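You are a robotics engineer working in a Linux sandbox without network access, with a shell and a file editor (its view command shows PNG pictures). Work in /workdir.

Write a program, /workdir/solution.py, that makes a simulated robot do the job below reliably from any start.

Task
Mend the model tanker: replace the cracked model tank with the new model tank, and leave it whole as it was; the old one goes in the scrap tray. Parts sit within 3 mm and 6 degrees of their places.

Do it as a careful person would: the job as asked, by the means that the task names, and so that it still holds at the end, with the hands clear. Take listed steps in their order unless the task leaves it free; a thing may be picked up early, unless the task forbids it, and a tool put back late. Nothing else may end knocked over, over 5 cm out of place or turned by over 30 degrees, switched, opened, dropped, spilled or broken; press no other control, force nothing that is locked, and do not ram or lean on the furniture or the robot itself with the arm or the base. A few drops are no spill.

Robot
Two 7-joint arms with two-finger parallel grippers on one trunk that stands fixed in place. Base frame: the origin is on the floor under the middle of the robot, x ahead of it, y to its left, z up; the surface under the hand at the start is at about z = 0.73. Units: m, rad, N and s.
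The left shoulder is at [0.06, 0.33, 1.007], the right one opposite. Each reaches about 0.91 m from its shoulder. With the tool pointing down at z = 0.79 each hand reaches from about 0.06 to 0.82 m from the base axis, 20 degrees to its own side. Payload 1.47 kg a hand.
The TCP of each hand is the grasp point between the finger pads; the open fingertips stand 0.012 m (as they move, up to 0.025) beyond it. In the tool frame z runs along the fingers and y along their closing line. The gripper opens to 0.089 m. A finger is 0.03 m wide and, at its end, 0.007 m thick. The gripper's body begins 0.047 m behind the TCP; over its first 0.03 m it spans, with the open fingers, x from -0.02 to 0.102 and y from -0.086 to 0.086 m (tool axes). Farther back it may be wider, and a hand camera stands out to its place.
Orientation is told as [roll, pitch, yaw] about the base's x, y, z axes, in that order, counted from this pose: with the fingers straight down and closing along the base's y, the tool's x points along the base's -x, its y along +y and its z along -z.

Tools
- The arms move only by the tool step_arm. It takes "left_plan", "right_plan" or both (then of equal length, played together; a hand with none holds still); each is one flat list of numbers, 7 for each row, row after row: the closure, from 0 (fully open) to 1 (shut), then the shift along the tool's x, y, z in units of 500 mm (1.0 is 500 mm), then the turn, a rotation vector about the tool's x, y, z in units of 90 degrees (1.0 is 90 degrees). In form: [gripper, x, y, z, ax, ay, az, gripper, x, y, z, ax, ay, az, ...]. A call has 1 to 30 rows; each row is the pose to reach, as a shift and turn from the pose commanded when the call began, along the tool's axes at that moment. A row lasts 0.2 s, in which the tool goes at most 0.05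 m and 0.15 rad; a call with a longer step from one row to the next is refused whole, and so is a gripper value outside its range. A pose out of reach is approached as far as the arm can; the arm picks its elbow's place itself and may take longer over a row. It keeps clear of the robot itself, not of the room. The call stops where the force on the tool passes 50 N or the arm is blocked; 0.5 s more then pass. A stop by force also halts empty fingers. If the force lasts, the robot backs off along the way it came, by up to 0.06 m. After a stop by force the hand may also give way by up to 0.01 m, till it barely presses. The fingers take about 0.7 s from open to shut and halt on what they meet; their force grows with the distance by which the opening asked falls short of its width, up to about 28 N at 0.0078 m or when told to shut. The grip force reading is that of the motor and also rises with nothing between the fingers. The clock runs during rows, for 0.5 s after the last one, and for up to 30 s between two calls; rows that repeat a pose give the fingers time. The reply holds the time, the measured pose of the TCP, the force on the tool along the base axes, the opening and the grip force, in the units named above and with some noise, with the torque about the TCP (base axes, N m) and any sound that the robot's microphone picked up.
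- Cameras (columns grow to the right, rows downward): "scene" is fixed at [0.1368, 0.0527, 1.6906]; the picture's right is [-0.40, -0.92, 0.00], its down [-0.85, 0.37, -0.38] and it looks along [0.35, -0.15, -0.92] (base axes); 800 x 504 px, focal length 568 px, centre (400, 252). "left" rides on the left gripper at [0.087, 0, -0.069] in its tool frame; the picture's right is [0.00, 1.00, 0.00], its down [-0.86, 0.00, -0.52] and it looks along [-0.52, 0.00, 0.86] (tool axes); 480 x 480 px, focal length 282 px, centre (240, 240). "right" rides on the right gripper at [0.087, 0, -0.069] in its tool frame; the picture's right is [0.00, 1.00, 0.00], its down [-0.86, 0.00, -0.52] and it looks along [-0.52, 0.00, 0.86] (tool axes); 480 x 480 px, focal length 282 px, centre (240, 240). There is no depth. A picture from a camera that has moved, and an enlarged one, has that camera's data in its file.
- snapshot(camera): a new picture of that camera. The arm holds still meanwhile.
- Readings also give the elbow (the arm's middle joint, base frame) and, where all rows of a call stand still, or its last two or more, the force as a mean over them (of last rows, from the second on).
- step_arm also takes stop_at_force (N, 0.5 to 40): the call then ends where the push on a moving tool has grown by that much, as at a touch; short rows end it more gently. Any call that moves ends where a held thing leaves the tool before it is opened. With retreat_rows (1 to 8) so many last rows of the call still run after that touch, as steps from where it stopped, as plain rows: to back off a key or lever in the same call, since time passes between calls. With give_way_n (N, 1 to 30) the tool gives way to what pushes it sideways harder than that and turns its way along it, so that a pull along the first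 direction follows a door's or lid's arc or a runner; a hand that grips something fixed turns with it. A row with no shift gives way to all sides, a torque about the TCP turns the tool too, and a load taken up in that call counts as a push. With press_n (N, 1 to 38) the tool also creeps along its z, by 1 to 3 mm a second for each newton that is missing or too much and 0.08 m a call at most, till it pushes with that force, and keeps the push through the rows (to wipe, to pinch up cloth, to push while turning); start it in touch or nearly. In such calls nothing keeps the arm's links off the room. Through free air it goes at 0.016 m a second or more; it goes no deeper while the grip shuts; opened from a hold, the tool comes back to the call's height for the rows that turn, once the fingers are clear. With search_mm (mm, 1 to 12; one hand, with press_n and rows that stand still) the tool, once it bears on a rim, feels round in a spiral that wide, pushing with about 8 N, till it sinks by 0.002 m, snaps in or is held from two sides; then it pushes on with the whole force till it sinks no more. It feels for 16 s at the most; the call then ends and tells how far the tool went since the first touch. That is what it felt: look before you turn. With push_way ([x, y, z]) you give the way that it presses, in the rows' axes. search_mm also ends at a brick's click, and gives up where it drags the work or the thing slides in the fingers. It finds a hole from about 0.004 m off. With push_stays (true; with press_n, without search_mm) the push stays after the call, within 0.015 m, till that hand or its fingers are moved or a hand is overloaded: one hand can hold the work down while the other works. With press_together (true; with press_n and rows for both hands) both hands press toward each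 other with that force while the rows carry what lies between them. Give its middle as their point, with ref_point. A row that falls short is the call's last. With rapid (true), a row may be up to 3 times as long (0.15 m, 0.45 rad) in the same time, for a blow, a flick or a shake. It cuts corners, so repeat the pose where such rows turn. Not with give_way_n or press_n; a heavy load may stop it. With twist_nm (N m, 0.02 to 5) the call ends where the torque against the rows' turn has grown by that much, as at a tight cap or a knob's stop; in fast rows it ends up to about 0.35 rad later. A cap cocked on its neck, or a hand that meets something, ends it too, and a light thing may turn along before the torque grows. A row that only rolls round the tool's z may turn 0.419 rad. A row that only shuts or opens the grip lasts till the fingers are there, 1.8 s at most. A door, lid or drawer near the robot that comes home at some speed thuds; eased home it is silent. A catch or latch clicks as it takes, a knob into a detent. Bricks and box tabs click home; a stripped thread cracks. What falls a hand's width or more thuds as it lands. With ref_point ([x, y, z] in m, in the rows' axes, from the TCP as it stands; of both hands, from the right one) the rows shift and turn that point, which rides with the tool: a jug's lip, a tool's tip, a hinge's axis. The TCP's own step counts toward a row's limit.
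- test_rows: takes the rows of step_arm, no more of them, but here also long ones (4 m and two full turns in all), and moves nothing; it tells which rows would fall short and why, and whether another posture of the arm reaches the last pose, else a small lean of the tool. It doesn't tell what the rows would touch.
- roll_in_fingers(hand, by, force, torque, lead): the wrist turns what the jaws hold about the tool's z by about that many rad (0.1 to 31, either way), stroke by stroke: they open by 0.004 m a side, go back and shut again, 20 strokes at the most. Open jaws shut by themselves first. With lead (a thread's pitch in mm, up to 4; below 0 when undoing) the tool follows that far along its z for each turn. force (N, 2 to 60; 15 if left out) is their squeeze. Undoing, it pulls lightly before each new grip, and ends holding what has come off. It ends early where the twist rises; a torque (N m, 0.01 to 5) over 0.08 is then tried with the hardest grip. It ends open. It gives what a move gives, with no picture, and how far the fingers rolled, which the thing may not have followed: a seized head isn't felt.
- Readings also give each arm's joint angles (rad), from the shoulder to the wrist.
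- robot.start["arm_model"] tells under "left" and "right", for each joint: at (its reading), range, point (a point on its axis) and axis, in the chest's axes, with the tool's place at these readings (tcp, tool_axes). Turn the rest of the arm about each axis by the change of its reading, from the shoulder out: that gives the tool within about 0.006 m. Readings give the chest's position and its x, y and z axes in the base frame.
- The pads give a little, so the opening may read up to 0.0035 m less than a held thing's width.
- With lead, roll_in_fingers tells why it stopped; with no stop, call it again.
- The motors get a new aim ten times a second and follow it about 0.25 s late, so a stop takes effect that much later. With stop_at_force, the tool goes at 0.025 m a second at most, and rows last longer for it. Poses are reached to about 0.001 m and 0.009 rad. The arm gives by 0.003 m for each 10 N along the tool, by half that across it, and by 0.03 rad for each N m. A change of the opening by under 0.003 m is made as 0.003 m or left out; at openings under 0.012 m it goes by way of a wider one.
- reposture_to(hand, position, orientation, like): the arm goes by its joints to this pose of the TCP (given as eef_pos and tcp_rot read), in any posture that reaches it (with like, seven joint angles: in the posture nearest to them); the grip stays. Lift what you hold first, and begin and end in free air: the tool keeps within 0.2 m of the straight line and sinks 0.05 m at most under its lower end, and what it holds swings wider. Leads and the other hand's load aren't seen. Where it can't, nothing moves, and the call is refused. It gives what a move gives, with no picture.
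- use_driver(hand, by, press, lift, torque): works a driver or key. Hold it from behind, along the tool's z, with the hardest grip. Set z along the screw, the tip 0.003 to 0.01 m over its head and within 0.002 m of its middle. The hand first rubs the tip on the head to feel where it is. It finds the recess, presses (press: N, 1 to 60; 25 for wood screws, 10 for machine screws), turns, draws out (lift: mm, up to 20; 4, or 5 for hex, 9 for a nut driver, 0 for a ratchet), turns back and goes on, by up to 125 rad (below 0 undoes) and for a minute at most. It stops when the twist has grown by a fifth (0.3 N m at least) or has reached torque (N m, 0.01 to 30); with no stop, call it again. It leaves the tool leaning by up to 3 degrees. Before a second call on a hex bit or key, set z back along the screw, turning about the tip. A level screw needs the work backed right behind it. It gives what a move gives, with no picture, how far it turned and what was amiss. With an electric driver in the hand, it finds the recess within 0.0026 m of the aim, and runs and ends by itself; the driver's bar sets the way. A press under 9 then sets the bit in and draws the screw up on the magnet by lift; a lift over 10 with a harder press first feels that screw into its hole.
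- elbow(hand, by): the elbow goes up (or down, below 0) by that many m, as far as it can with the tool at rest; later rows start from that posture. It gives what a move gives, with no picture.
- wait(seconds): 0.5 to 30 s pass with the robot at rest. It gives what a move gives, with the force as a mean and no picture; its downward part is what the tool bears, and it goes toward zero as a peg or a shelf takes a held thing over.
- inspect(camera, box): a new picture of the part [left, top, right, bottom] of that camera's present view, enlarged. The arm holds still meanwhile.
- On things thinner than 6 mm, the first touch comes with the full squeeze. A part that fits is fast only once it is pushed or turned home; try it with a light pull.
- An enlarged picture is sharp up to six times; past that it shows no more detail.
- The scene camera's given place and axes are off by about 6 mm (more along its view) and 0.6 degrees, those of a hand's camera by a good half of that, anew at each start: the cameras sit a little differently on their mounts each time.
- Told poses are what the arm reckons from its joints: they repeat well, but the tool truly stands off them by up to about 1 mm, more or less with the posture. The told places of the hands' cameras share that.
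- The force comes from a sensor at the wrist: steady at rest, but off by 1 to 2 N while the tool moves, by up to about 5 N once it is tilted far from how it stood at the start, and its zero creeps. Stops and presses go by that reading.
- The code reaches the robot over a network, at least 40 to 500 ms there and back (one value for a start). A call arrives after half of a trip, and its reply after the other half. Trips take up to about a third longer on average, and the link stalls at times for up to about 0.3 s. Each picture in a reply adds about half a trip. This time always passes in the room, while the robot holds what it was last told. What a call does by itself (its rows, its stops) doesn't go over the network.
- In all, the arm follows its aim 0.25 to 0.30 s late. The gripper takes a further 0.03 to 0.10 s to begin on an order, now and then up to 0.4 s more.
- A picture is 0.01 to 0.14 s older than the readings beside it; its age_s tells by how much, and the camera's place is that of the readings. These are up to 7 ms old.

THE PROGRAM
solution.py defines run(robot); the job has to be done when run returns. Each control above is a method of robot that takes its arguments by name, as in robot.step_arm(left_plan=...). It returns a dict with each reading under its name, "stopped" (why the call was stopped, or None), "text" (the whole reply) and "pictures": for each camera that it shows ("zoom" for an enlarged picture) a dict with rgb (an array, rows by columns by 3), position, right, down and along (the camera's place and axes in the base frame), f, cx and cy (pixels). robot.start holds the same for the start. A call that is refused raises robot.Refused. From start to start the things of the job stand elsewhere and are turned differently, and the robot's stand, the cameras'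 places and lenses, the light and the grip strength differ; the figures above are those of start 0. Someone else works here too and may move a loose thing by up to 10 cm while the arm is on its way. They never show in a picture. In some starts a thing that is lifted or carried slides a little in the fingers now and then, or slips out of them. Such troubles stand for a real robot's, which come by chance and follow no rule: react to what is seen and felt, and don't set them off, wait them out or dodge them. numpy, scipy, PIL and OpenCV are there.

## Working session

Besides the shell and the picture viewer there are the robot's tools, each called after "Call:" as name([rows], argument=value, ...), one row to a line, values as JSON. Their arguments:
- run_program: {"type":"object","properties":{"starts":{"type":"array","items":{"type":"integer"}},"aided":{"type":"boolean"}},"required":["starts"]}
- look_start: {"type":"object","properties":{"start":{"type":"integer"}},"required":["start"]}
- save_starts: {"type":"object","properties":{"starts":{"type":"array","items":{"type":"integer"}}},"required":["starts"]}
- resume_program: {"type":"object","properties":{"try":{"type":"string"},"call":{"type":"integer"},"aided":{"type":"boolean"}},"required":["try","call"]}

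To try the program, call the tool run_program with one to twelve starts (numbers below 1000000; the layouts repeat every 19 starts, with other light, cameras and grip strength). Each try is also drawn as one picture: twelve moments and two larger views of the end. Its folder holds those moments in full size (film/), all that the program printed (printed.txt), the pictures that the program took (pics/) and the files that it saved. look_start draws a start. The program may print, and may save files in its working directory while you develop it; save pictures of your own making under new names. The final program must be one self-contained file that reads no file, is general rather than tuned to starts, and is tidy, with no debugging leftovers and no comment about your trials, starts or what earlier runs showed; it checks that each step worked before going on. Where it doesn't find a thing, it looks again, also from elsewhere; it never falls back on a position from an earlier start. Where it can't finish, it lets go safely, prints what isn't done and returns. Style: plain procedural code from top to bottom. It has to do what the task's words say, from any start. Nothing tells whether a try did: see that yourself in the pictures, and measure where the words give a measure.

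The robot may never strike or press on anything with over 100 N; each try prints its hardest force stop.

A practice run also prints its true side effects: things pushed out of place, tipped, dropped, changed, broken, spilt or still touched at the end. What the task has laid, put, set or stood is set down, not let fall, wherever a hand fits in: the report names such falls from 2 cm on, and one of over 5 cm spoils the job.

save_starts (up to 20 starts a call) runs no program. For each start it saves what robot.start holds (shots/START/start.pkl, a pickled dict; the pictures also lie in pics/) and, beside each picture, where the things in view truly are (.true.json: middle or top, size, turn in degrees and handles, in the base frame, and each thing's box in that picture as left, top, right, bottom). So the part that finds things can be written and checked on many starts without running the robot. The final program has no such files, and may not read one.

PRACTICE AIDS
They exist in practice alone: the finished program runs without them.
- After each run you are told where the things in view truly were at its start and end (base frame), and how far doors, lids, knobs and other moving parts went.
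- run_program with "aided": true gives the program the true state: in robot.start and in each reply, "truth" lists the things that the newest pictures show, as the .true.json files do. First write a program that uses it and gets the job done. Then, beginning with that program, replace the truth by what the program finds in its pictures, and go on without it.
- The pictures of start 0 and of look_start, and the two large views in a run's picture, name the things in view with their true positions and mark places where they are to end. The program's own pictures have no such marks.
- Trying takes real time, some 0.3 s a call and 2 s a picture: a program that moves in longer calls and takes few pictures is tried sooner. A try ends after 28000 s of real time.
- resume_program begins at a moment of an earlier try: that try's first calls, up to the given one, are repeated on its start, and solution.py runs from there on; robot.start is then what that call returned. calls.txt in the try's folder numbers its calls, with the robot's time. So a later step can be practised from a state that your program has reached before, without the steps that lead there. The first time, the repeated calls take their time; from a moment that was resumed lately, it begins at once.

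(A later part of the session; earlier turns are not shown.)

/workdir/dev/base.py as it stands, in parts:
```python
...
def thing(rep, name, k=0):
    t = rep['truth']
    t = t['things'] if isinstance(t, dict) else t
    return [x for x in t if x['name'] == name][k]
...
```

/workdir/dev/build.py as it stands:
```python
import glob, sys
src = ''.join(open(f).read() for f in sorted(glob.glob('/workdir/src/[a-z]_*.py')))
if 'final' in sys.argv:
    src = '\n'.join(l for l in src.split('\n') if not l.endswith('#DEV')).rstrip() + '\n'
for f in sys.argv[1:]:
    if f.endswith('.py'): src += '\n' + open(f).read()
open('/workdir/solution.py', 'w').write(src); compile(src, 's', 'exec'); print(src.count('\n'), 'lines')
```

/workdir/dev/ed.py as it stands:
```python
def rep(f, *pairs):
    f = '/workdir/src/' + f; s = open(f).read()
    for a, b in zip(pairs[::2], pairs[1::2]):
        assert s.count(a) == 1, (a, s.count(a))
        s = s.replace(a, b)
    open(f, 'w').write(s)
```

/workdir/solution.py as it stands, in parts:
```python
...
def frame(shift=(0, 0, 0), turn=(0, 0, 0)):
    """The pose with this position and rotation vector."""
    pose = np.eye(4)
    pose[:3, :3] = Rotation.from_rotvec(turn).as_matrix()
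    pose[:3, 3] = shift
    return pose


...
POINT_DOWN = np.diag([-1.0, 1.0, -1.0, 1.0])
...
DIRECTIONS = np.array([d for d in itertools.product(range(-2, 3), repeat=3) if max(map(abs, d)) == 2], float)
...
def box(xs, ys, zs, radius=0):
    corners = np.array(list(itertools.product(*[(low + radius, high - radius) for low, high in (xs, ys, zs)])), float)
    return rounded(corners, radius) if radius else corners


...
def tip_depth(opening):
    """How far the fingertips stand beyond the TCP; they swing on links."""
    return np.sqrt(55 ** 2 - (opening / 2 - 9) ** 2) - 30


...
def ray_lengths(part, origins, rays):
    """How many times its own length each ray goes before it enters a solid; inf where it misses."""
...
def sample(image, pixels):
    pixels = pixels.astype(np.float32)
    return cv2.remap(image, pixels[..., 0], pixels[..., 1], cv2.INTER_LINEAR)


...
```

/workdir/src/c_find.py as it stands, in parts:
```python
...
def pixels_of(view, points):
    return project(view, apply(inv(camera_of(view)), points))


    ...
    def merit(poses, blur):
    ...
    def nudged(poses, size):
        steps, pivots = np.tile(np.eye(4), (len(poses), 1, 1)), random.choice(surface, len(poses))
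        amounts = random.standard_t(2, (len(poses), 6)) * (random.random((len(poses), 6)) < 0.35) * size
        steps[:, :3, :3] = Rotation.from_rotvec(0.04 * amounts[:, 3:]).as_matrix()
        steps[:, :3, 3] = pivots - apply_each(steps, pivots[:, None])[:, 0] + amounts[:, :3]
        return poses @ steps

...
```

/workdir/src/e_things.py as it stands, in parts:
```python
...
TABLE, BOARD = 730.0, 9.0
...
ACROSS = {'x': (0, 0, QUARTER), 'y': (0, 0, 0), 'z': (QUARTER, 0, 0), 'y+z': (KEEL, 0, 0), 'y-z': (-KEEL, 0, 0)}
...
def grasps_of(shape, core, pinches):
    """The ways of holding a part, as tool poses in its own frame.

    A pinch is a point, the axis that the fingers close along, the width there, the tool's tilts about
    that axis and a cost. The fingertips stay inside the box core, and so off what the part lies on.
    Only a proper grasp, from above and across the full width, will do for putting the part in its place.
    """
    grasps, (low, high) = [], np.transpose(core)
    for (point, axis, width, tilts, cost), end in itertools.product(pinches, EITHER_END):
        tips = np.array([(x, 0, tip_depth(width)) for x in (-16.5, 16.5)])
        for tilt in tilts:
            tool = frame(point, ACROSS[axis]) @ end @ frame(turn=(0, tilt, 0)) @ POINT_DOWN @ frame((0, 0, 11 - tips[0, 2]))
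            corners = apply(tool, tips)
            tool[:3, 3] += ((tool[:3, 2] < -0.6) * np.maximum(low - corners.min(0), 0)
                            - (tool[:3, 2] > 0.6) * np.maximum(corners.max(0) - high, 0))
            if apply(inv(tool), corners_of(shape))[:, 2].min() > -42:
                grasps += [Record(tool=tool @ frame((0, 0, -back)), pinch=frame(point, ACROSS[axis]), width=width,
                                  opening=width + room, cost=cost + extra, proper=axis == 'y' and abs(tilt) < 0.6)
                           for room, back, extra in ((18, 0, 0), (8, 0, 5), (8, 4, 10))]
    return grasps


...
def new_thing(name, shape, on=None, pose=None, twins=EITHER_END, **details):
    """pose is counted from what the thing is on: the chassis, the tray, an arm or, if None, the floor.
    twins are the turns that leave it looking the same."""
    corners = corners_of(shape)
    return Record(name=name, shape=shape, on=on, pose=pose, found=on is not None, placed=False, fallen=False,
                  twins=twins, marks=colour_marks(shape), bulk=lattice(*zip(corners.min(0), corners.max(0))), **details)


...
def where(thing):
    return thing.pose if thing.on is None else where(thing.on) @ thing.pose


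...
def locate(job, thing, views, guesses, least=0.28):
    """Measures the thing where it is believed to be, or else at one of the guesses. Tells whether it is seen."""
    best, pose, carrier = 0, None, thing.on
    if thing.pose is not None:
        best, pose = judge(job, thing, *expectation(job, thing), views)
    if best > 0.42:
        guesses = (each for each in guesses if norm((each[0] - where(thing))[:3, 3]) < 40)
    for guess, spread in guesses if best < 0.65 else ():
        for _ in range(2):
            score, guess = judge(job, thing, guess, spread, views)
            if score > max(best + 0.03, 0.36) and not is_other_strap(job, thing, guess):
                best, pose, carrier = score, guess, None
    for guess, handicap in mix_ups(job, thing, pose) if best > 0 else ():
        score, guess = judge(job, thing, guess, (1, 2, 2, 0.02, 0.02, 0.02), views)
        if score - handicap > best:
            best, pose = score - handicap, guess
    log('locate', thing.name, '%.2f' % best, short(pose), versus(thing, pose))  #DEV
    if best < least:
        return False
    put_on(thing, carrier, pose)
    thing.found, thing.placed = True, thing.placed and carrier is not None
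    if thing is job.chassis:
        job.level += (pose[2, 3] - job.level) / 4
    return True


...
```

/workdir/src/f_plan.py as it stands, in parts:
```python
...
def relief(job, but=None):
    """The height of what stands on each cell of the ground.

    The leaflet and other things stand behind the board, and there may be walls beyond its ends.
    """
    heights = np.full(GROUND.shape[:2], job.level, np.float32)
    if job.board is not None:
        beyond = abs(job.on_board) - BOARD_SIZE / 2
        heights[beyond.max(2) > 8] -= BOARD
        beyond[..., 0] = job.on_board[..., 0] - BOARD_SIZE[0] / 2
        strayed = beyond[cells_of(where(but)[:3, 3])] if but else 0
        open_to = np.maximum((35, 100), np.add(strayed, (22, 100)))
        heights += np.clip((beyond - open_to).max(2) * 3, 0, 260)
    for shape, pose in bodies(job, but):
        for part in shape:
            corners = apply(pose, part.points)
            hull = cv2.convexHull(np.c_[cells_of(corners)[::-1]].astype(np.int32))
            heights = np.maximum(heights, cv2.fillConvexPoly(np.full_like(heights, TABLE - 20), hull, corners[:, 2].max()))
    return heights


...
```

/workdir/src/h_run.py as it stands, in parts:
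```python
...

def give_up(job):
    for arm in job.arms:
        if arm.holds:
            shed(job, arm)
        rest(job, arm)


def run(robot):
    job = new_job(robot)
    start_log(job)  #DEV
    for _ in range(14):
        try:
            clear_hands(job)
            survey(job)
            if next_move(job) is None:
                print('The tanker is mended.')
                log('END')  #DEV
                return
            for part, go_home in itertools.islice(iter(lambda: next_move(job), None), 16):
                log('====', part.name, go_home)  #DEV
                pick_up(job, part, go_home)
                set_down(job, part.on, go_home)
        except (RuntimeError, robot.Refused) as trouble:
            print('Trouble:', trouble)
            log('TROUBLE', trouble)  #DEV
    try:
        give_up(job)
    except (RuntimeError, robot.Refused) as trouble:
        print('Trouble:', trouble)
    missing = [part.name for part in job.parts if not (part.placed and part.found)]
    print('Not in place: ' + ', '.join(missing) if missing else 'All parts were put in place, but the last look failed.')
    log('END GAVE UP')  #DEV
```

Call:
run_program(starts=[73,74,75,76,77,78,79,80,81,82,83,84], aided=true)

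```text
start 73: the program ran to its end; ended at 422 s after 228 calls; force stops 0; side effects: none; picture: runs/044_start73/film.png
truly, at the start (base frame, m): model tanker chassis middle [0.491, -0.029, 0.79], turned -72.0 degrees; new model tank middle [0.513, 0.266, 0.765], turned 133.0 degrees; tanker ladder middle [0.497, -0.046, 0.842], turned -72.0 degrees; model tank strap middle [0.486, -0.011, 0.814], turned -72.0 degrees; model tank strap middle [0.508, -0.08, 0.814], turned -72.0 degrees; cracked model tank middle [0.497, -0.046, 0.81], turned -72.0 degrees; scrap tin top [0.507, -0.307, 0.743], turned -89.0 degrees; scrap tray middle [0.507, -0.307, 0.751], turned -89.0 degrees; tanker project board middle [0.511, -0.047, 0.739], turned -89.0 degrees
truly, at the end (base frame, m): model tanker chassis middle [0.492, -0.027, 0.79], turned -72.0 degrees; new model tank middle [0.498, -0.045, 0.81], turned 108.0 degrees; tanker ladder middle [0.498, -0.044, 0.842], turned -72.0 degrees; model tank strap middle [0.486, -0.01, 0.814], turned -72.0 degrees; model tank strap middle [0.509, -0.079, 0.814], turned -72.0 degrees; cracked model tank middle [0.508, -0.308, 0.769], turned -89.0 degrees; scrap tin top [0.507, -0.307, 0.743], turned -89.0 degrees; scrap tray middle [0.507, -0.307, 0.751], turned -89.0 degrees; tanker project board middle [0.511, -0.047, 0.739], turned -89.0 degrees; tanker leaflet middle [0.849, -0.139, 0.863], turned -93.0 degrees
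The tanker is mended.

start 74: the program ran to its end; ended at 480 s after 228 calls; force stops 0; side effects: none; picture: runs/044_start74/film.png
truly, at the start (base frame, m): model tanker chassis middle [0.661, -0.024, 0.79], turned -74.0 degrees; new model tank middle [0.693, 0.217, 0.765], turned 155.0 degrees; tanker ladder middle [0.666, -0.041, 0.842], turned -74.0 degrees; model tank strap middle [0.656, -0.007, 0.814], turned -74.0 degrees; model tank strap middle [0.676, -0.076, 0.814], turned -74.0 degrees; cracked model tank middle [0.666, -0.041, 0.81], turned -74.0 degrees; scrap tin top [0.682, -0.262, 0.743], turned -84.0 degrees; scrap tray middle [0.682, -0.262, 0.751], turned -84.0 degrees
truly, at the end (base frame, m): model tanker chassis middle [0.661, -0.025, 0.79], turned -74.0 degrees; new model tank middle [0.667, -0.042, 0.81], turned 106.0 degrees; tanker ladder middle [0.666, -0.042, 0.842], turned -74.0 degrees; model tank strap middle [0.656, -0.008, 0.814], turned -74.0 degrees; model tank strap middle [0.676, -0.077, 0.814], turned -74.0 degrees; cracked model tank middle [0.681, -0.26, 0.769], turned 96.0 degrees; scrap tin top [0.682, -0.262, 0.743], turned -84.0 degrees; scrap tray middle [0.682, -0.262, 0.751], turned -84.0 degrees; tanker project board middle [0.664, -0.002, 0.739], turned -84.0 degrees
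The tanker is mended.

start 75: the program ran to its end; ended at 571 s after 252 calls; force stops 0; side effects: none; picture: runs/044_start75/film.png
truly, at the start (base frame, m): model tanker chassis middle [0.59, -0.048, 0.79], turned -85.0 degrees; new model tank middle [0.491, 0.242, 0.765], turned 22.0 degrees; tanker ladder middle [0.591, -0.066, 0.842], turned -85.0 degrees; model tank strap middle [0.588, -0.03, 0.814], turned -85.0 degrees; model tank strap middle [0.594, -0.102, 0.814], turned -85.0 degrees; cracked model tank middle [0.591, -0.066, 0.81], turned -85.0 degrees; scrap tin top [0.512, -0.349, 0.743], turned -87.0 degrees; scrap tray middle [0.512, -0.349, 0.751], turned -87.0 degrees; tanker project board middle [0.508, -0.089, 0.739], turned -87.0 degrees
truly, at the end (base frame, m): model tanker chassis middle [0.59, -0.049, 0.79], turned -85.0 degrees; new model tank middle [0.592, -0.067, 0.81], turned 95.0 degrees; tanker ladder middle [0.592, -0.067, 0.842], turned -85.0 degrees; model tank strap middle [0.588, -0.031, 0.814], turned -85.0 degrees; model tank strap middle [0.594, -0.103, 0.814], turned -85.0 degrees; cracked model tank middle [0.511, -0.347, 0.769], turned 92.0 degrees; scrap tin top [0.512, -0.349, 0.743], turned -87.0 degrees; scrap tray middle [0.512, -0.349, 0.751], turned -87.0 degrees; tanker leaflet middle [0.821, -0.057, 0.863], turned -86.0 degrees; tanker project board middle [0.508, -0.089, 0.739], turned -87.0 degrees
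Trouble: the new tank is not where it was
The tanker is mended.

start 76: the program ran to its end; ended at 412 s after 219 calls; force stops 0; side effects: none; picture: runs/044_start76/film.png
truly, at the start (base frame, m): model tanker chassis middle [0.42, 0.019, 0.79], turned -87.0 degrees; new model tank middle [0.499, 0.227, 0.765], turned -35.0 degrees; tanker ladder middle [0.421, 0.001, 0.842], turned -87.0 degrees; model tank strap middle [0.419, 0.037, 0.814], turned -87.0 degrees; model tank strap middle [0.423, -0.035, 0.814], turned -87.0 degrees; cracked model tank middle [0.421, 0.001, 0.81], turned -87.0 degrees; scrap tin top [0.485, -0.279, 0.743], turned -91.0 degrees; tanker project board middle [0.501, -0.019, 0.739], turned -91.0 degrees; scrap tray middle [0.485, -0.279, 0.751], turned -91.0 degrees
truly, at the end (base frame, m): model tanker chassis middle [0.422, 0.019, 0.79], turned -86.0 degrees; new model tank middle [0.424, 0.001, 0.81], turned -86.0 degrees; tanker ladder middle [0.424, 0.002, 0.842], turned -86.0 degrees; model tank strap middle [0.421, 0.037, 0.814], turned -86.0 degrees; model tank strap middle [0.426, -0.035, 0.814], turned -86.0 degrees; cracked model tank middle [0.482, -0.281, 0.769], turned -92.0 degrees; scrap tin top [0.486, -0.279, 0.743], turned -91.0 degrees; scrap tray middle [0.486, -0.279, 0.751], turned -91.0 degrees; tanker project board middle [0.501, -0.019, 0.739], turned -91.0 degrees; tanker leaflet middle [0.85, -0.057, 0.863], turned -91.0 degrees
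The tanker is mended.

start 77: the program ran to its end; ended at 430 s after 232 calls; force stops 0; side effects: none; picture: runs/044_start77/film.png
truly, at the start (base frame, m): model tanker chassis middle [0.66, -0.056, 0.79], turned -91.0 degrees; new model tank middle [0.652, 0.235, 0.765], turned -124.0 degrees; tanker ladder middle [0.66, -0.074, 0.842], turned -91.0 degrees; model tank strap middle [0.66, -0.038, 0.814], turned -91.0 degrees; model tank strap middle [0.659, -0.11, 0.814], turned -91.0 degrees; cracked model tank middle [0.66, -0.074, 0.81], turned -91.0 degrees; scrap tin top [0.562, -0.328, 0.743], turned -91.0 degrees; scrap tray middle [0.562, -0.328, 0.751], turned -91.0 degrees; tanker project board middle [0.575, -0.068, 0.739], turned -91.0 degrees
truly, at the end (base frame, m): model tanker chassis middle [0.66, -0.057, 0.79], turned -91.0 degrees; new model tank middle [0.66, -0.075, 0.81], turned -91.0 degrees; tanker ladder middle [0.66, -0.075, 0.842], turned -91.0 degrees; model tank strap middle [0.661, -0.039, 0.814], turned -91.0 degrees; model tank strap middle [0.659, -0.111, 0.814], turned -92.0 degrees; cracked model tank middle [0.559, -0.328, 0.769], turned 90.0 degrees; scrap tin top [0.562, -0.328, 0.743], turned -91.0 degrees; scrap tray middle [0.562, -0.328, 0.751], turned -91.0 degrees; tanker project board middle [0.575, -0.068, 0.739], turned -91.0 degrees; tanker leaflet middle [0.894, 0.02, 0.863], turned -81.0 degrees
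The tanker is mended.

start 78: the program ran to its end; ended at 479 s after 227 calls; force stops 0; side effects: none; picture: runs/044_start78/film.png
truly, at the start (base frame, m): model tanker chassis middle [0.593, 0.032, 0.79], turned -91.0 degrees; new model tank middle [0.587, 0.315, 0.765], turned 75.0 degrees; tanker ladder middle [0.593, 0.014, 0.842], turned -91.0 degrees; model tank strap middle [0.594, 0.05, 0.814], turned -91.0 degrees; model tank strap middle [0.592, -0.022, 0.814], turned -91.0 degrees; cracked model tank middle [0.593, 0.014, 0.81], turned -91.0 degrees; scrap tin top [0.505, -0.23, 0.743], turned -91.0 degrees; tanker project board middle [0.519, 0.03, 0.739], turned -91.0 degrees; scrap tray middle [0.505, -0.23, 0.751], turned -91.0 degrees
truly, at the end (base frame, m): model tanker chassis middle [0.593, 0.032, 0.79], turned -91.0 degrees; new model tank middle [0.593, 0.015, 0.81], turned 89.0 degrees; tanker ladder middle [0.592, 0.014, 0.842], turned -91.0 degrees; model tank strap middle [0.593, 0.05, 0.814], turned -91.0 degrees; model tank strap middle [0.592, -0.022, 0.814], turned -91.0 degrees; cracked model tank middle [0.506, -0.227, 0.769], turned 89.0 degrees; scrap tray middle [0.505, -0.23, 0.751], turned -91.0 degrees; tanker project board middle [0.519, 0.03, 0.739], turned -91.0 degrees; tanker leaflet middle [0.821, 0.048, 0.863], turned -86.0 degrees
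The tanker is mended.

start 79: the program ran to its end; ended at 445 s after 220 calls; force stops 0; side effects: none; picture: runs/044_start79/film.png
truly, at the start (base frame, m): model tanker chassis middle [0.458, 0.048, 0.79], turned -100.0 degrees; new model tank middle [0.6, 0.155, 0.765], turned 47.0 degrees; tanker ladder middle [0.455, 0.03, 0.842], turned -100.0 degrees; model tank strap middle [0.461, 0.066, 0.814], turned -100.0 degrees; model tank strap middle [0.449, -0.005, 0.814], turned -100.0 degrees; cracked model tank middle [0.455, 0.03, 0.81], turned -100.0 degrees; scrap tin top [0.588, -0.032, 0.743], turned 97.0 degrees; tanker project board middle [0.51, 0.067, 0.739], turned -97.0 degrees; scrap tray middle [0.588, -0.032, 0.751], turned 97.0 degrees
truly, at the end (base frame, m): model tanker chassis middle [0.458, 0.047, 0.79], turned -100.0 degrees; new model tank middle [0.455, 0.03, 0.81], turned 80.0 degrees; tanker ladder middle [0.455, 0.03, 0.842], turned -99.0 degrees; model tank strap middle [0.461, 0.065, 0.814], turned -100.0 degrees; model tank strap middle [0.449, -0.006, 0.814], turned -100.0 degrees; cracked model tank middle [0.589, -0.032, 0.769], turned 97.0 degrees; scrap tin top [0.588, -0.032, 0.743], turned 97.0 degrees; scrap tray middle [0.588, -0.032, 0.751], turned 97.0 degrees; tanker project board middle [0.51, 0.067, 0.739], turned -97.0 degrees; tanker leaflet middle [0.842, 0.144, 0.863], turned -87.0 degrees
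The tanker is mended.

start 80: the program ran to its end; ended at 381 s after 200 calls; force stops 0; side effects: none; picture: runs/044_start80/film.png
truly, at the start (base frame, m): model tanker chassis middle [0.463, -0.029, 0.79], turned -96.0 degrees; new model tank middle [0.489, 0.172, 0.765], turned -20.0 degrees; tanker ladder middle [0.461, -0.047, 0.842], turned -96.0 degrees; model tank strap middle [0.465, -0.011, 0.814], turned -96.0 degrees; model tank strap middle [0.457, -0.082, 0.814], turned -96.0 degrees; cracked model tank middle [0.461, -0.047, 0.81], turned -96.0 degrees; scrap tin top [0.485, -0.316, 0.743], turned -93.0 degrees; scrap tray middle [0.485, -0.316, 0.751], turned -93.0 degrees; tanker project board middle [0.508, -0.057, 0.739], turned -93.0 degrees
truly, at the end (base frame, m): model tanker chassis middle [0.463, -0.029, 0.79], turned -96.0 degrees; new model tank middle [0.461, -0.047, 0.81], turned -96.0 degrees; tanker ladder middle [0.461, -0.047, 0.842], turned -97.0 degrees; model tank strap middle [0.465, -0.011, 0.814], turned -96.0 degrees; model tank strap middle [0.457, -0.083, 0.814], turned -96.0 degrees; cracked model tank middle [0.483, -0.315, 0.769], turned 88.0 degrees; scrap tin top [0.485, -0.316, 0.743], turned -93.0 degrees; scrap tray middle [0.485, -0.316, 0.751], turned -93.0 degrees; tanker project board middle [0.508, -0.057, 0.739], turned -93.0 degrees; tanker leaflet middle [0.835, -0.045, 0.863], turned -98.0 degrees
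The tanker is mended.

start 81: the program ran to its end; ended at 446 s after 230 calls; force stops 0; side effects: none; picture: runs/044_start81/film.png
truly, at the start (base frame, m): model tanker chassis middle [0.477, 0.151, 0.79], turned -92.0 degrees; new model tank middle [0.58, -0.039, 0.765], turned 164.0 degrees; tanker ladder middle [0.476, 0.133, 0.842], turned -92.0 degrees; model tank strap middle [0.478, 0.169, 0.814], turned -92.0 degrees; model tank strap middle [0.475, 0.097, 0.814], turned -92.0 degrees; cracked model tank middle [0.476, 0.133, 0.81], turned -92.0 degrees; scrap tin top [0.535, -0.249, 0.743], turned -92.0 degrees; scrap tray middle [0.535, -0.249, 0.751], turned -92.0 degrees; tanker project board middle [0.555, 0.011, 0.739], turned -92.0 degrees
truly, at the end (base frame, m): model tanker chassis middle [0.477, 0.151, 0.79], turned -92.0 degrees; new model tank middle [0.477, 0.132, 0.81], turned 88.0 degrees; tanker ladder middle [0.476, 0.133, 0.842], turned -92.0 degrees; model tank strap middle [0.478, 0.169, 0.814], turned -92.0 degrees; model tank strap middle [0.475, 0.097, 0.814], turned -92.0 degrees; cracked model tank middle [0.534, -0.247, 0.769], turned 88.0 degrees; scrap tin top [0.535, -0.249, 0.743], turned -92.0 degrees; scrap tray middle [0.535, -0.249, 0.751], turned -92.0 degrees; tanker project board middle [0.555, 0.011, 0.739], turned -92.0 degrees; tanker leaflet middle [0.892, 0.109, 0.863], turned -75.0 degrees
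The tanker is mended.

start 82: the program ran to its end; ended at 440 s after 220 calls; force stops 0; side effects: none; picture: runs/044_start82/film.png
truly, at the start (base frame, m): model tanker chassis middle [0.694, 0.0, 0.79], turned -108.0 degrees; new model tank middle [0.722, 0.217, 0.766], turned -19.0 degrees; tanker ladder middle [0.688, -0.017, 0.842], turned -108.0 degrees; model tank strap middle [0.7, 0.017, 0.814], turned -108.0 degrees; model tank strap middle [0.677, -0.051, 0.814], turned -108.0 degrees; cracked model tank middle [0.688, -0.017, 0.81], turned -108.0 degrees; scrap tin top [0.638, -0.252, 0.743], turned -89.0 degrees; scrap tray middle [0.638, -0.252, 0.751], turned -89.0 degrees; tanker project board middle [0.644, 0.008, 0.739], turned -89.0 degrees
truly, at the end (base frame, m): model tanker chassis middle [0.692, -0.001, 0.79], turned -109.0 degrees; new model tank middle [0.687, -0.018, 0.81], turned -109.0 degrees; tanker ladder middle [0.687, -0.018, 0.842], turned -109.0 degrees; model tank strap middle [0.698, 0.016, 0.814], turned -109.0 degrees; model tank strap middle [0.675, -0.052, 0.814], turned -109.0 degrees; cracked model tank middle [0.635, -0.25, 0.769], turned 91.0 degrees; scrap tin top [0.638, -0.252, 0.743], turned -89.0 degrees; scrap tray middle [0.638, -0.252, 0.751], turned -89.0 degrees; tanker project board middle [0.644, 0.008, 0.739], turned -89.0 degrees
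The tanker is mended.

start 83: the program ran to its end; ended at 367 s after 208 calls; force stops 0; side effects: none; picture: runs/044_start83/film.png
truly, at the start (base frame, m): model tanker chassis middle [0.671, -0.053, 0.79], turned -91.0 degrees; new model tank middle [0.698, 0.194, 0.765], turned -16.0 degrees; tanker ladder middle [0.67, -0.071, 0.842], turned -91.0 degrees; model tank strap middle [0.671, -0.035, 0.814], turned -91.0 degrees; model tank strap middle [0.669, -0.107, 0.814], turned -91.0 degrees; cracked model tank middle [0.67, -0.071, 0.81], turned -91.0 degrees; scrap tin top [0.641, -0.348, 0.743], turned -88.0 degrees; tanker project board middle [0.64, -0.088, 0.739], turned -88.0 degrees
truly, at the end (base frame, m): model tanker chassis middle [0.67, -0.053, 0.79], turned -91.0 degrees; new model tank middle [0.67, -0.071, 0.81], turned -91.0 degrees; tanker ladder middle [0.669, -0.07, 0.842], turned -92.0 degrees; model tank strap middle [0.671, -0.035, 0.814], turned -91.0 degrees; model tank strap middle [0.669, -0.107, 0.814], turned -91.0 degrees; cracked model tank middle [0.641, -0.347, 0.769], turned 93.0 degrees; scrap tin top [0.641, -0.348, 0.743], turned -88.0 degrees; scrap tray middle [0.641, -0.348, 0.751], turned -88.0 degrees; tanker project board middle [0.64, -0.088, 0.739], turned -88.0 degrees
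The tanker is mended.

start 84: the program ran to its end; ended at 448 s after 216 calls; force stops 0; side effects: none; picture: runs/044_start84/film.png
truly, at the start (base frame, m): model tanker chassis middle [0.526, -0.15, 0.79], turned -102.0 degrees; new model tank middle [0.578, 0.125, 0.765], turned -148.0 degrees; tanker ladder middle [0.522, -0.168, 0.842], turned -102.0 degrees; model tank strap middle [0.53, -0.133, 0.814], turned -102.0 degrees; model tank strap middle [0.514, -0.203, 0.814], turned -102.0 degrees; cracked model tank middle [0.522, -0.168, 0.81], turned -102.0 degrees; scrap tin top [0.563, -0.402, 0.743], turned -87.0 degrees; tanker project board middle [0.559, -0.142, 0.739], turned -87.0 degrees; scrap tray middle [0.563, -0.402, 0.751], turned -87.0 degrees
truly, at the end (base frame, m): model tanker chassis middle [0.526, -0.15, 0.79], turned -103.0 degrees; new model tank middle [0.522, -0.167, 0.81], turned 77.0 degrees; tanker ladder middle [0.522, -0.167, 0.842], turned -102.0 degrees; model tank strap middle [0.529, -0.132, 0.814], turned -103.0 degrees; model tank strap middle [0.514, -0.203, 0.814], turned -103.0 degrees; cracked model tank middle [0.565, -0.402, 0.769], turned 93.0 degrees; scrap tin top [0.563, -0.402, 0.743], turned -87.0 degrees; scrap tray middle [0.563, -0.402, 0.751], turned -87.0 degrees; tanker project board middle [0.559, -0.142, 0.739], turned -87.0 degrees
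The tanker is mended.
```

```bash
cd /workdir; cp -r src src_bak6; dev/sum.sh 044 | grep -E "==|!!|\{|BR|d[3-9]" | cut -c1-260; n=$(grep -n "not where it was" runs/044_start75/log.txt | head -1 | cut -d: -f1); sed -n "$((n-40)),$((n))p" runs/044_start75/log.txt | cut -c1-150 | grep -v "^.* c[0-9]* " | tail -36
```

```text
== 044_start73
 97.5 front strap False L.0 p4.5:-6.4 BR <pop> p6:-0.6 p10:-0.6 p14:-0.4 L.0 st-1.2 pk 
== 044_start74
 104.2 front strap False L.2 p4.5:-5.5 BR <pop> p6:-0.3 p10:-0.1 p14:-0.7 L.1 st-1.0 pk 
== 044_start75
 107.9 front strap False L.2 {front s0.47} <pop> p4.5:-0.3 p9:-0.1 L.1 st-0.7 pk 
 188.4 new tank True L.0 {new s0.00} {new s0.00} !! the new tank is not where it was 
== 044_start76
{chassis s0.46} 
 99.7 front strap False L.0 p4.5:-6.0 <pop> BR p6:-0.1 p10:-0.3 p14:-0.5 L.0 st-0.5 pk 
== 044_start77
 94.8 front strap False L.2 p4.5:-6.0 <pop> BR p6:0.1 p10:-0.3 p14:-0.2 L.2 st-0.6 pk 
 373.8 ladder True R.0 p9:-0.2 R.0 d0.1 OK -0.2 0.3 0.5 {chassis s0.45} END
== 044_start78
 113.7 front strap False L.0 p4.5:-6.1 <pop> BR p6:0.1 p10:0.2 p14:-0.1 HOLD[-0.1, -0.0, -2.8, -0.0, 0.1, 0.0] L.0 st-0.8 pk 
 346.0 rear strap True L.0 {rear s0.46} p9:0.2 L.0 HOLD[-0.1, 0.1, -3.5, 0.0, 0.0, 0.0] d0.7 <snap> P27.5 OK 0.1 -0.2 0.3 
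== 044_start79
 99.4 front strap False L.0 p4.5:-5.9 <pop> BR p6:0.0 p10:0.1 p14:0.2 L.0 st-1.1 pk 
 381.4 ladder True R.0 p9:0.0 R.0 d-0.3 OK -0.8 0.0 0.6 {scrap s0.45} END
== 044_start80
== 044_start81
 103.2 front strap False L.0 p4.5:-5.9 BR <pop> p6:0.0 p10:-0.1 p14:0.1 L.0 st-0.1 pk 
== 044_start82
== 044_start83
 307.3 ladder True R.0 p9:0.1 R.0 d1.0 OK -0.6 -0.4 0.6 {chassis s0.49} END
== 044_start84
 101.3 front strap False R.3 p4.5:-5.5 BR <pop> p6:0.4 p10:0.4 p14:0.6 R.3 st-0.4 pk 
 188.4    judge scrap tray 0.75 0.73 at [ 513.3 -348.   737.6   92.9    0. ] moved [-0.28 -3.32 -1.33  0.    0.01  0.28]
 188.4    judge scrap tray 0.36 0.43 at [ 534.6 -366.   738.5   54.3    0. ] moved [ 5.74  5.73 -0.49 -0.    0.01 -0.67]
 188.4    judge scrap tray 0.38 0.44 at [ 535.  -363.7  738.4   55.7    0. ] moved [ 2.1   1.03 -0.05 -0.   -0.    1.39]
 188.4 locate scrap tray 0.64 [ 513.3 -348.   737.6   92.9    0. ] ERR [ 1.3  1.  -1.4] yaw -0.1 tilt 0
 188.4    judge cracked tank 0.94 0.88 at [ 510.9 -347.6  742.7   92.4    0.3] moved [ 0.2   3.17  0.44 -0.01 -0.04 -0.24]
 188.4    judge cracked tank 0.65 0.37 at [ 490.4 -348.3  754.7   92.4   50.5] moved [ 0.11  2.81  2.95 -1.03  0.24 -0.26]
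 188.4    judge cracked tank 0.64 0.40 at [ 530.7 -346.7  755.2   92.5   50.4] moved [ 0.03 -2.99  3.54  1.17  0.18  0.37]
 188.4    judge cracked tank 0.41 0.85 at [ 484.2 -348.9  765.3   92.3   90.2] moved [-0.14 -0.64  0.08  0.21 -0.06  0.05]
 188.4    judge cracked tank 0.37 0.64 at [ 537.  -346.9  765.6   92.7   90.1] moved [-0.43  0.34  0.42 -0.11 -0.28  0.05]
 188.4    judge cracked tank 0.51 0.84 at [ 510.8 -347.6  797.9   92.4  179.9] moved [-0.02  0.   -5.53  0.07  0.12  0.02]
 188.4 locate cracked tank 0.88 [ 510.9 -347.6  742.7   92.4    0.3] ERR [-0.2 -0.6  0.4] yaw 0.4 tilt 0
 188.4 placed cracked tank [ 0.52  2.35  1.11 -0.3  -0.04 -0.49]
 188.4 ==== new tank True
 198.9 view 21 c88
 198.9    judge new tank 0.09 0.00 at [492.3 239.3 739.   21.6   0. ] moved [-0.79 -1.87  0.06  0.   -0.    0.02]
 198.9    judge new tank 0.20 0.22 at [513.4 148.  739.1   4.2   0. ] moved [ 0.84 -6.12  0.12  0.01  0.   -0.82]
 198.9    judge new tank 0.17 -0.01 at [522.2 145.8 739.5   3.4   0. ] moved [ 8.63 -2.79  0.42  0.    0.01 -0.75]
 198.9    judge new tank 0.37 0.23 at [498.3 147.1 738.7  23.4   0. ] moved [ 1.16 -3.55 -0.21 -0.    0.01  3.41]
 198.9    judge new tank 0.45 0.24 at [497.1 145.9 738.3  23.9   0. ] moved [-1.59 -0.57 -0.4  -0.   -0.    0.45]
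 198.9    judge new tank 0.24 0.07 at [533.6 149.2 739.3   5.8   0. ] moved [ 1.17 -4.97  0.39  0.01  0.01  0.83]
 198.9    judge new tank 0.30 0.07 at [527.6 145.5 739.2   5.3   0. ] moved [-6.3  -3.06 -0.13  0.   -0.   -0.58]
 198.9    judge new tank 0.37 0.09 at [485.4 141.6 738.9  23.4   0. ] moved [ 3.53 -5.99 -0.03  0.01  0.02  3.37]
 198.9    judge new tank 0.38 0.22 at [491.8 144.  738.9  24.1   0. ] moved [ 6.89 -0.38 -0.05 -0.   -0.    0.69]
 198.9 locate new tank 0.00 [492.3 239.3 739.   21.6   0. ] ERR [-29.7  82.3  -0.3] yaw -2.4 tilt 81
 201.9 view 22 c90
 201.9    judge new tank 0.09 0.00 at [493.1 242.1 739.1  21.8   0. ] moved [ 0.95  0.46  0.15 -0.   -0.    0.19]
 201.9    judge new tank 0.47 0.26 at [525.3 156.2 738.4  24.3   0. ] moved [ 5.68 -0.7  -0.54 -0.01 -0.02 -5.71]
 201.9    judge new tank 0.50 0.26 at [525.7 155.8 737.6  23.9   0. ] moved [ 0.19 -0.55 -0.78 -0.01 -0.   -0.37]
 201.9    judge new tank 0.40 0.16 at [506.6 147.7 738.   24.2   0. ] moved [ 3.11  0.11 -0.99 -0.01 -0.02 -5.78]
 201.9    judge new tank 0.50 0.16 at [507.1 147.3 737.   23.9   0. ] moved [ 0.28 -0.54 -0.92 -0.01 -0.   -0.36]
 201.9    judge new tank 0.45 0.21 at [533.1 139.2 739.5  24.    0. ] moved [-1.91 -6.58  0.58  0.01 -0.   -1.05]
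 201.9    judge new tank 0.46 0.22 at [533.  139.2 739.7  23.9   0. ] moved [-0.04  0.04  0.22  0.   -0.   -0.06]
 201.9    judge new tank 0.38 -0.00 at [488.9 140.5 738.8  23.2   0. ] moved [ 0.31 -1.68 -0.18 -0.    0.01  3.16]
 201.9    judge new tank 0.35 -0.00 at [489.2 140.3 738.3  23.6   0. ] moved [ 0.19 -0.35 -0.42 -0.01  0.    0.4 ]
 201.9 locate new tank 0.00 [493.1 242.1 739.1  21.8   0. ] ERR [-29.9  88.1  -0.2] yaw -2.2 tilt 88
 201.9 TROUBLE the new tank is not where it was
```

```bash
cd /workdir; python dev/build.py final; awk 'length > 120 {print FILENAME": "FNR": "length}' solution.py | wc -l; awk 'length > 120 {print FNR": "$0}' solution.py; python -m pyflakes solution.py 2>&1 | head; grep -n -i -E "DEV|log\(|trial|start [0-9]|pickle|open\(" solution.py
```

```text
1721 lines
10
455:                     score += maps[colour, z][edge + x:edge + x + rows, edge + y:edge + y + columns] * (sign / len(points))
477:     unhidden = [np.all([np.isinf(ray_lengths(part, points, way[None])) for part in shape], axis=0) for way in DIRECTIONS]
504:         return [sample(cv2.GaussianBlur(image, (0, 0), blur), pixels_of(view, points)) for view, image in zip(views, images)]
523:     places = np.c_[random.choice(ground, 10 ** 6), np.full(10 ** 6, TABLE + 70)] + random.uniform(-1, 1, (10 ** 6, 3)) * (2, 2, 70)
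787:             tool = frame(point, ACROSS[axis]) @ end @ frame(turn=(0, tilt, 0)) @ POINT_DOWN @ frame((0, 0, 11 - tips[0, 2]))
1093:             heights = np.maximum(heights, cv2.fillConvexPoly(np.full_like(heights, TABLE - 20), hull, corners[:, 2].max()))
1210:     tools, proper, plain = (np.array([getattr(grasp, name) for grasp in part.grasps]) for name in ('tool', 'proper', 'cost'))
1221:         taking = np.where([[arm.holds is part and arm.grasp is grasp for grasp in part.grasps] for arm in job.arms], 0, np.inf)
1664:              if part.on is job.chassis and job.chassis in (due.on, due.home) and not (part in job.straps and due in job.straps)]
1721:     print('Not in place: ' + ', '.join(missing) if missing else 'All parts were put in place, but the last look failed.')
python3.13: No module named pyflakes
388:    logs = np.log(cv2.GaussianBlur(view.rgb, (0, 0), 1.0) + 6)
536:            trials = nudged(poses, size)
537:            gains = merit(trials, size) - merits
538:            poses[gains > 0], merits = trials[gains > 0], merits + np.maximum(gains, 0)
```

```bash
cd /workdir; python - <<'E'
exec(open('dev/ed.py').read())
rep('c_find.py',
'''                    score += maps[colour, z][edge + x:edge + x + rows, edge + y:edge + y + columns] * (sign / len(points))
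''', '''                    shifted = maps[colour, z][edge + x:edge + x + rows, edge + y:edge + y + columns]
                    score += shifted * (sign / len(points))
''',
'''    unhidden = [np.all([np.isinf(ray_lengths(part, points, way[None])) for part in shape], axis=0) for way in DIRECTIONS]
''', '''    unhidden = [np.all([np.isinf(ray_lengths(part, points, way[None])) for part in shape], axis=0)
                for way in DIRECTIONS]
''',
'''        return [sample(cv2.GaussianBlur(image, (0, 0), blur), pixels_of(view, points)) for view, image in zip(views, images)]
''', '''        return [sample(cv2.GaussianBlur(image, (0, 0), blur), pixels_of(view, points))
                for view, image in zip(views, images)]
''',
'''    places = np.c_[random.choice(ground, 10 ** 6), np.full(10 ** 6, TABLE + 70)] + random.uniform(-1, 1, (10 ** 6, 3)) * (2, 2, 70)
''', '''    places = np.c_[random.choice(ground, 10 ** 6), np.full(10 ** 6, TABLE + 70)]
    places += random.uniform(-1, 1, places.shape) * (2, 2, 70)
''',
'''            trials = nudged(poses, size)
            gains = merit(trials, size) - merits
            poses[gains > 0], merits = trials[gains > 0], merits + np.maximum(gains, 0)
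''', '''            rivals = nudged(poses, size)
            gains = merit(rivals, size) - merits
            poses[gains > 0], merits = rivals[gains > 0], merits + np.maximum(gains, 0)
''')
rep('e_things.py',
'''            tool = frame(point, ACROSS[axis]) @ end @ frame(turn=(0, tilt, 0)) @ POINT_DOWN @ frame((0, 0, 11 - tips[0, 2]))
''', '''            tool = pinch @ end @ frame(turn=(0, tilt, 0)) @ POINT_DOWN @ frame((0, 0, 11 - tips[0, 2]))
''',
'''        tips = np.array([(x, 0, tip_depth(width)) for x in (-16.5, 16.5)])
''', '''        pinch, tips = frame(point, ACROSS[axis]), np.array([(x, 0, tip_depth(width)) for x in (-16.5, 16.5)])
''', "pinch=frame(point, ACROSS[axis]), width=width,", "pinch=pinch, width=width,",
'''    """Measures the thing where it is believed to be, or else at one of the guesses. Tells whether it is seen."""
''', '''    """Measures the thing where it is believed to be, or else at one of the guesses. Tells whether it is seen.

    If it fits fairly well where it is believed to be, only guesses near there count; if very well, none do.
    """
''',
'''    """pose is counted from what the thing is on: the chassis, the tray, an arm or, if None, the floor.
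    twins are the turns that leave it looking the same."""
''', '''    """pose is counted from what the thing is on: the chassis, the tray, an arm or, if None, the floor.
    twins are the turns that leave it looking the same; bulk is a set of points that fill its box."""
''')
rep('f_plan.py',
'''            heights = np.maximum(heights, cv2.fillConvexPoly(np.full_like(heights, TABLE - 20), hull, corners[:, 2].max()))
''', '''            top = cv2.fillConvexPoly(np.full_like(heights, TABLE - 20), hull, corners[:, 2].max())
            heights = np.maximum(heights, top)
''',
'''    """The height of what stands on each cell of the ground.

    The leaflet and other things stand behind the board, and there may be walls beyond its ends.
''', '''    """The height of what stands on each cell of the ground, but for one thing.

    The leaflet and other things stand behind the board, and there may be walls beyond its ends.
    If that thing has strayed off the board, the ground as far as where it lies counts as open.
''',
'''    tools, proper, plain = (np.array([getattr(grasp, name) for grasp in part.grasps]) for name in ('tool', 'proper', 'cost'))
''', '''    tools, proper, plain = map(np.array, zip(*[(grasp.tool, grasp.proper, grasp.cost) for grasp in part.grasps]))
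''',
'''        taking = np.where([[arm.holds is part and arm.grasp is grasp for grasp in part.grasps] for arm in job.arms], 0, np.inf)
''', '''        in_use = [[arm.holds is part and arm.grasp is grasp for grasp in part.grasps] for arm in job.arms]
        taking = np.where(in_use, 0, np.inf)
''')
rep('h_run.py',
'''             if part.on is job.chassis and job.chassis in (due.on, due.home) and not (part in job.straps and due in job.straps)]
''', '''             if part.on is job.chassis and job.chassis in (due.on, due.home)
             and not (part in job.straps and due in job.straps)]
''',
'''    print('Not in place: ' + ', '.join(missing) if missing else 'All parts were put in place, but the last look failed.')
''', '''    print('Not in place: ' + ', '.join(missing) if missing else 'All parts were put in place, but not checked again.')
''',
'''def give_up(job):
''', '''def give_up(job):
    """Lays down what is still held, and takes the hands away."""
''',
'''def run(robot):
''', '''def run(robot):
    """Moves part after part. After any trouble, and at the end, the whole board is looked over afresh."""
''')
E
python dev/build.py final; awk 'length > 120 {print FNR": "$0}' solution.py
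python - <<'E'
import ast, re, collections
src = open('/workdir/solution.py').read(); tree = ast.parse(src)
names = collections.Counter(n.id for n in ast.walk(tree) if isinstance(n, ast.Name) and isinstance(n.ctx, ast.Load))
top = [n.name for n in tree.body if isinstance(n, ast.FunctionDef)] + [t.id for n in tree.body if isinstance(n, ast.Assign) for x in n.targets for t in ast.walk(x) if isinstance(t, ast.Name)] + [(a.asname or a.name) for n in tree.body if isinstance(n, (ast.Import, ast.ImportFrom)) for a in n.names]
print('unused top', [t for t in top if not names[t]], 'dups', [t for t, c in collections.Counter(top).items() if c > 1])
import builtins
for f in [n for n in tree.body if isinstance(n, ast.FunctionDef)]:
    stored = {n.id for n in ast.walk(f) if isinstance(n, ast.Name) and isinstance(n.ctx, ast.Store)} | {a.arg for n in ast.walk(f) if isinstance(n, ast.arguments) for a in n.args + [x for x in (n.vararg, n.kwarg) if x]} | {n.name for n in ast.walk(f) if isinstance(n, (ast.FunctionDef, ast.ExceptHandler)) and n is not f and n.name}
    loaded = {n.id for n in ast.walk(f) if isinstance(n, ast.Name) and isinstance(n.ctx, ast.Load)}
    if stored - loaded - {'_'}: print(f.name, 'unused', stored - loaded - {'_'})
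    und = {n for n in loaded - stored - set(top) if not hasattr(builtins, n)}
    if und: print(f.name, 'UNDEFINED', und)
attrs = collections.Counter(n.attr for n in ast.walk(tree) if isinstance(n, ast.Attribute) and isinstance(n.ctx, ast.Load))
kw = {k.arg for n in ast.walk(tree) if isinstance(n, ast.Call) and getattr(n.func, 'id', '') in ('Record', 'dict') for k in n.keywords}
print('unread fields', [k for k in kw if k and not attrs[k]])
E
sed -n '/^def next_move/,$p' solution.py
```

```text
1734 lines
unused top [] dups []
move UNDEFINED {'pace'}
measure_hold unused {'support'}
unread fields []
def next_move(job):
    """The part to move next and whether it is to go home or aside; None when all are in place.

    The parts go home in their order, and before each, whatever is above it on the chassis comes off.
    A part that has fallen, or doesn't stand upright yet, is seen to first.
    """
    due = next((part for part in job.parts if not part.placed), None)
    if due is None:
        return None
    above = [part for part in job.parts[job.parts.index(due) + 1:]
             if part.on is job.chassis and job.chassis in (due.on, due.home)
             and not (part in job.straps and due in job.straps)]
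    astray = [part for part in job.parts if part.on is None and (part.fallen or part.pose[2, 2] < 0.995)]
    part = (astray + above[::-1] + [due])[0]
    return part, part is due and not above


def shed(job, arm):
    """Lowers the held part, however it hangs, until it touches something, and lets go."""
    part = arm.holds
    move(job.robot, arm, raised(arm.aim, TABLE - arm.aim[2, 3]), pace=3, stop_at_force=3)
    let_go(job, arm, None)
    part.found = False


def clear_hands(job):
    """Draws the hands up from the work and stands on the board what they hold, unless something heavy hangs on it."""
    for arm in job.arms:
        for by in (20, HOVER - 20) if arm.aim[2, 3] < job.level + 160 else ():
            move(job.robot, arm, drawn_in(arm, withdrawn(arm.aim, by)), pace=5)
            if arm.holds and arm.force[2] < arm.tare[2] - 4:
                shed(job, arm)
    for arm in job.arms:
        if arm.holds:
            rest(job, other_arm(job, arm))
            if arm.opening > arm.grasp.width - 6:
                set_down(job, arm, go_home=False)
            else:
                carry(job, arm, go_home=False)
                shed(job, arm)


def give_up(job):
    """Lays down what is still held, and takes the hands away."""
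    for arm in job.arms:
        if arm.holds:
            shed(job, arm)
        rest(job, arm)


def run(robot):
    """Moves part after part. After any trouble, and at the end, the whole board is looked over afresh."""
    job = new_job(robot)
    for _ in range(14):
        try:
            clear_hands(job)
            survey(job)
            if next_move(job) is None:
                print('The tanker is mended.')
                return
            for part, go_home in itertools.islice(iter(lambda: next_move(job), None), 16):
                pick_up(job, part, go_home)
                set_down(job, part.on, go_home)
        except (RuntimeError, robot.Refused) as trouble:
            print('Trouble:', trouble)
    try:
        give_up(job)
    except (RuntimeError, robot.Refused) as trouble:
        print('Trouble:', trouble)
    missing = [part.name for part in job.parts if not (part.placed and part.found)]
    print('Not in place: ' + ', '.join(missing) if missing else 'All parts were put in place, but not checked again.')
```

```bash
cd /workdir && ls src dev && grep -n "support" src/*.py | head -50
```

```text
dev:
ba.npy
ba.py
ba1.npy
base.py
build.py
col.py
ed.py
fing.py
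geo.py
lib.py
mont.py
montp.py
o_collect.py
o_drag.py
o_drop.py
o_hold.py
o_lift.py
o_lower.py
o_lug.py
o_tank.py
rect.py
show.py
show2.py
sum.sh
t0.py
t1.py
t10.py
t11.py
t12.py
t13.py
t14.py
t15.py
t16.py
t17.py
t18.py
t19.py
t2.py
t20.py
t21.py
t22.py
t23.py
t3.py
t4.py
t5.py
t6.py
t7.py
t8.py
t9.py
vis0.py
x1.py
x2.py
x3.py
x4.py
x5.py

src:
a_shapes.py
b_vision.py
c_find.py
d_arms.py
e_things.py
f_plan.py
g_hands.py
h_run.py
z_dev.py
src/d_arms.py:197:    offset, support = np.eye(4), 0
src/d_arms.py:199:        offset, support = fit(fingers, offset, spread + (0.006,) * 3, [(view, np.eye(4), []) for view in chosen])
src/d_arms.py:200:    log('calibrate', arm.name, deg(change(np.eye(4), inv(offset))), round(support, 2))  #DEV
src/d_arms.py:201:    if support < 0.5:
src/e_things.py:189:    pose, support = fit(shape, guess, spread, cameras, 1.2 if thing is job.tray else 0.3)
src/e_things.py:191:    log('   judge', thing.name, '%.2f %.2f' % (support, like), 'at', short(pose), 'moved', deg(change(guess, pose)))  #DEV
src/e_things.py:192:    return support * np.sqrt(max(like, 0)), pose
src/e_things.py:279:    pose, support = max(fits, key=lambda fitted: fitted[1] - norm(change(believed, fitted[0])) / 200)
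src/e_things.py:281:    log('hold', part.name, [round(float(support), 2)], deg(change(part.pose, inv(view.tool) @ pose)))  #DEV
```

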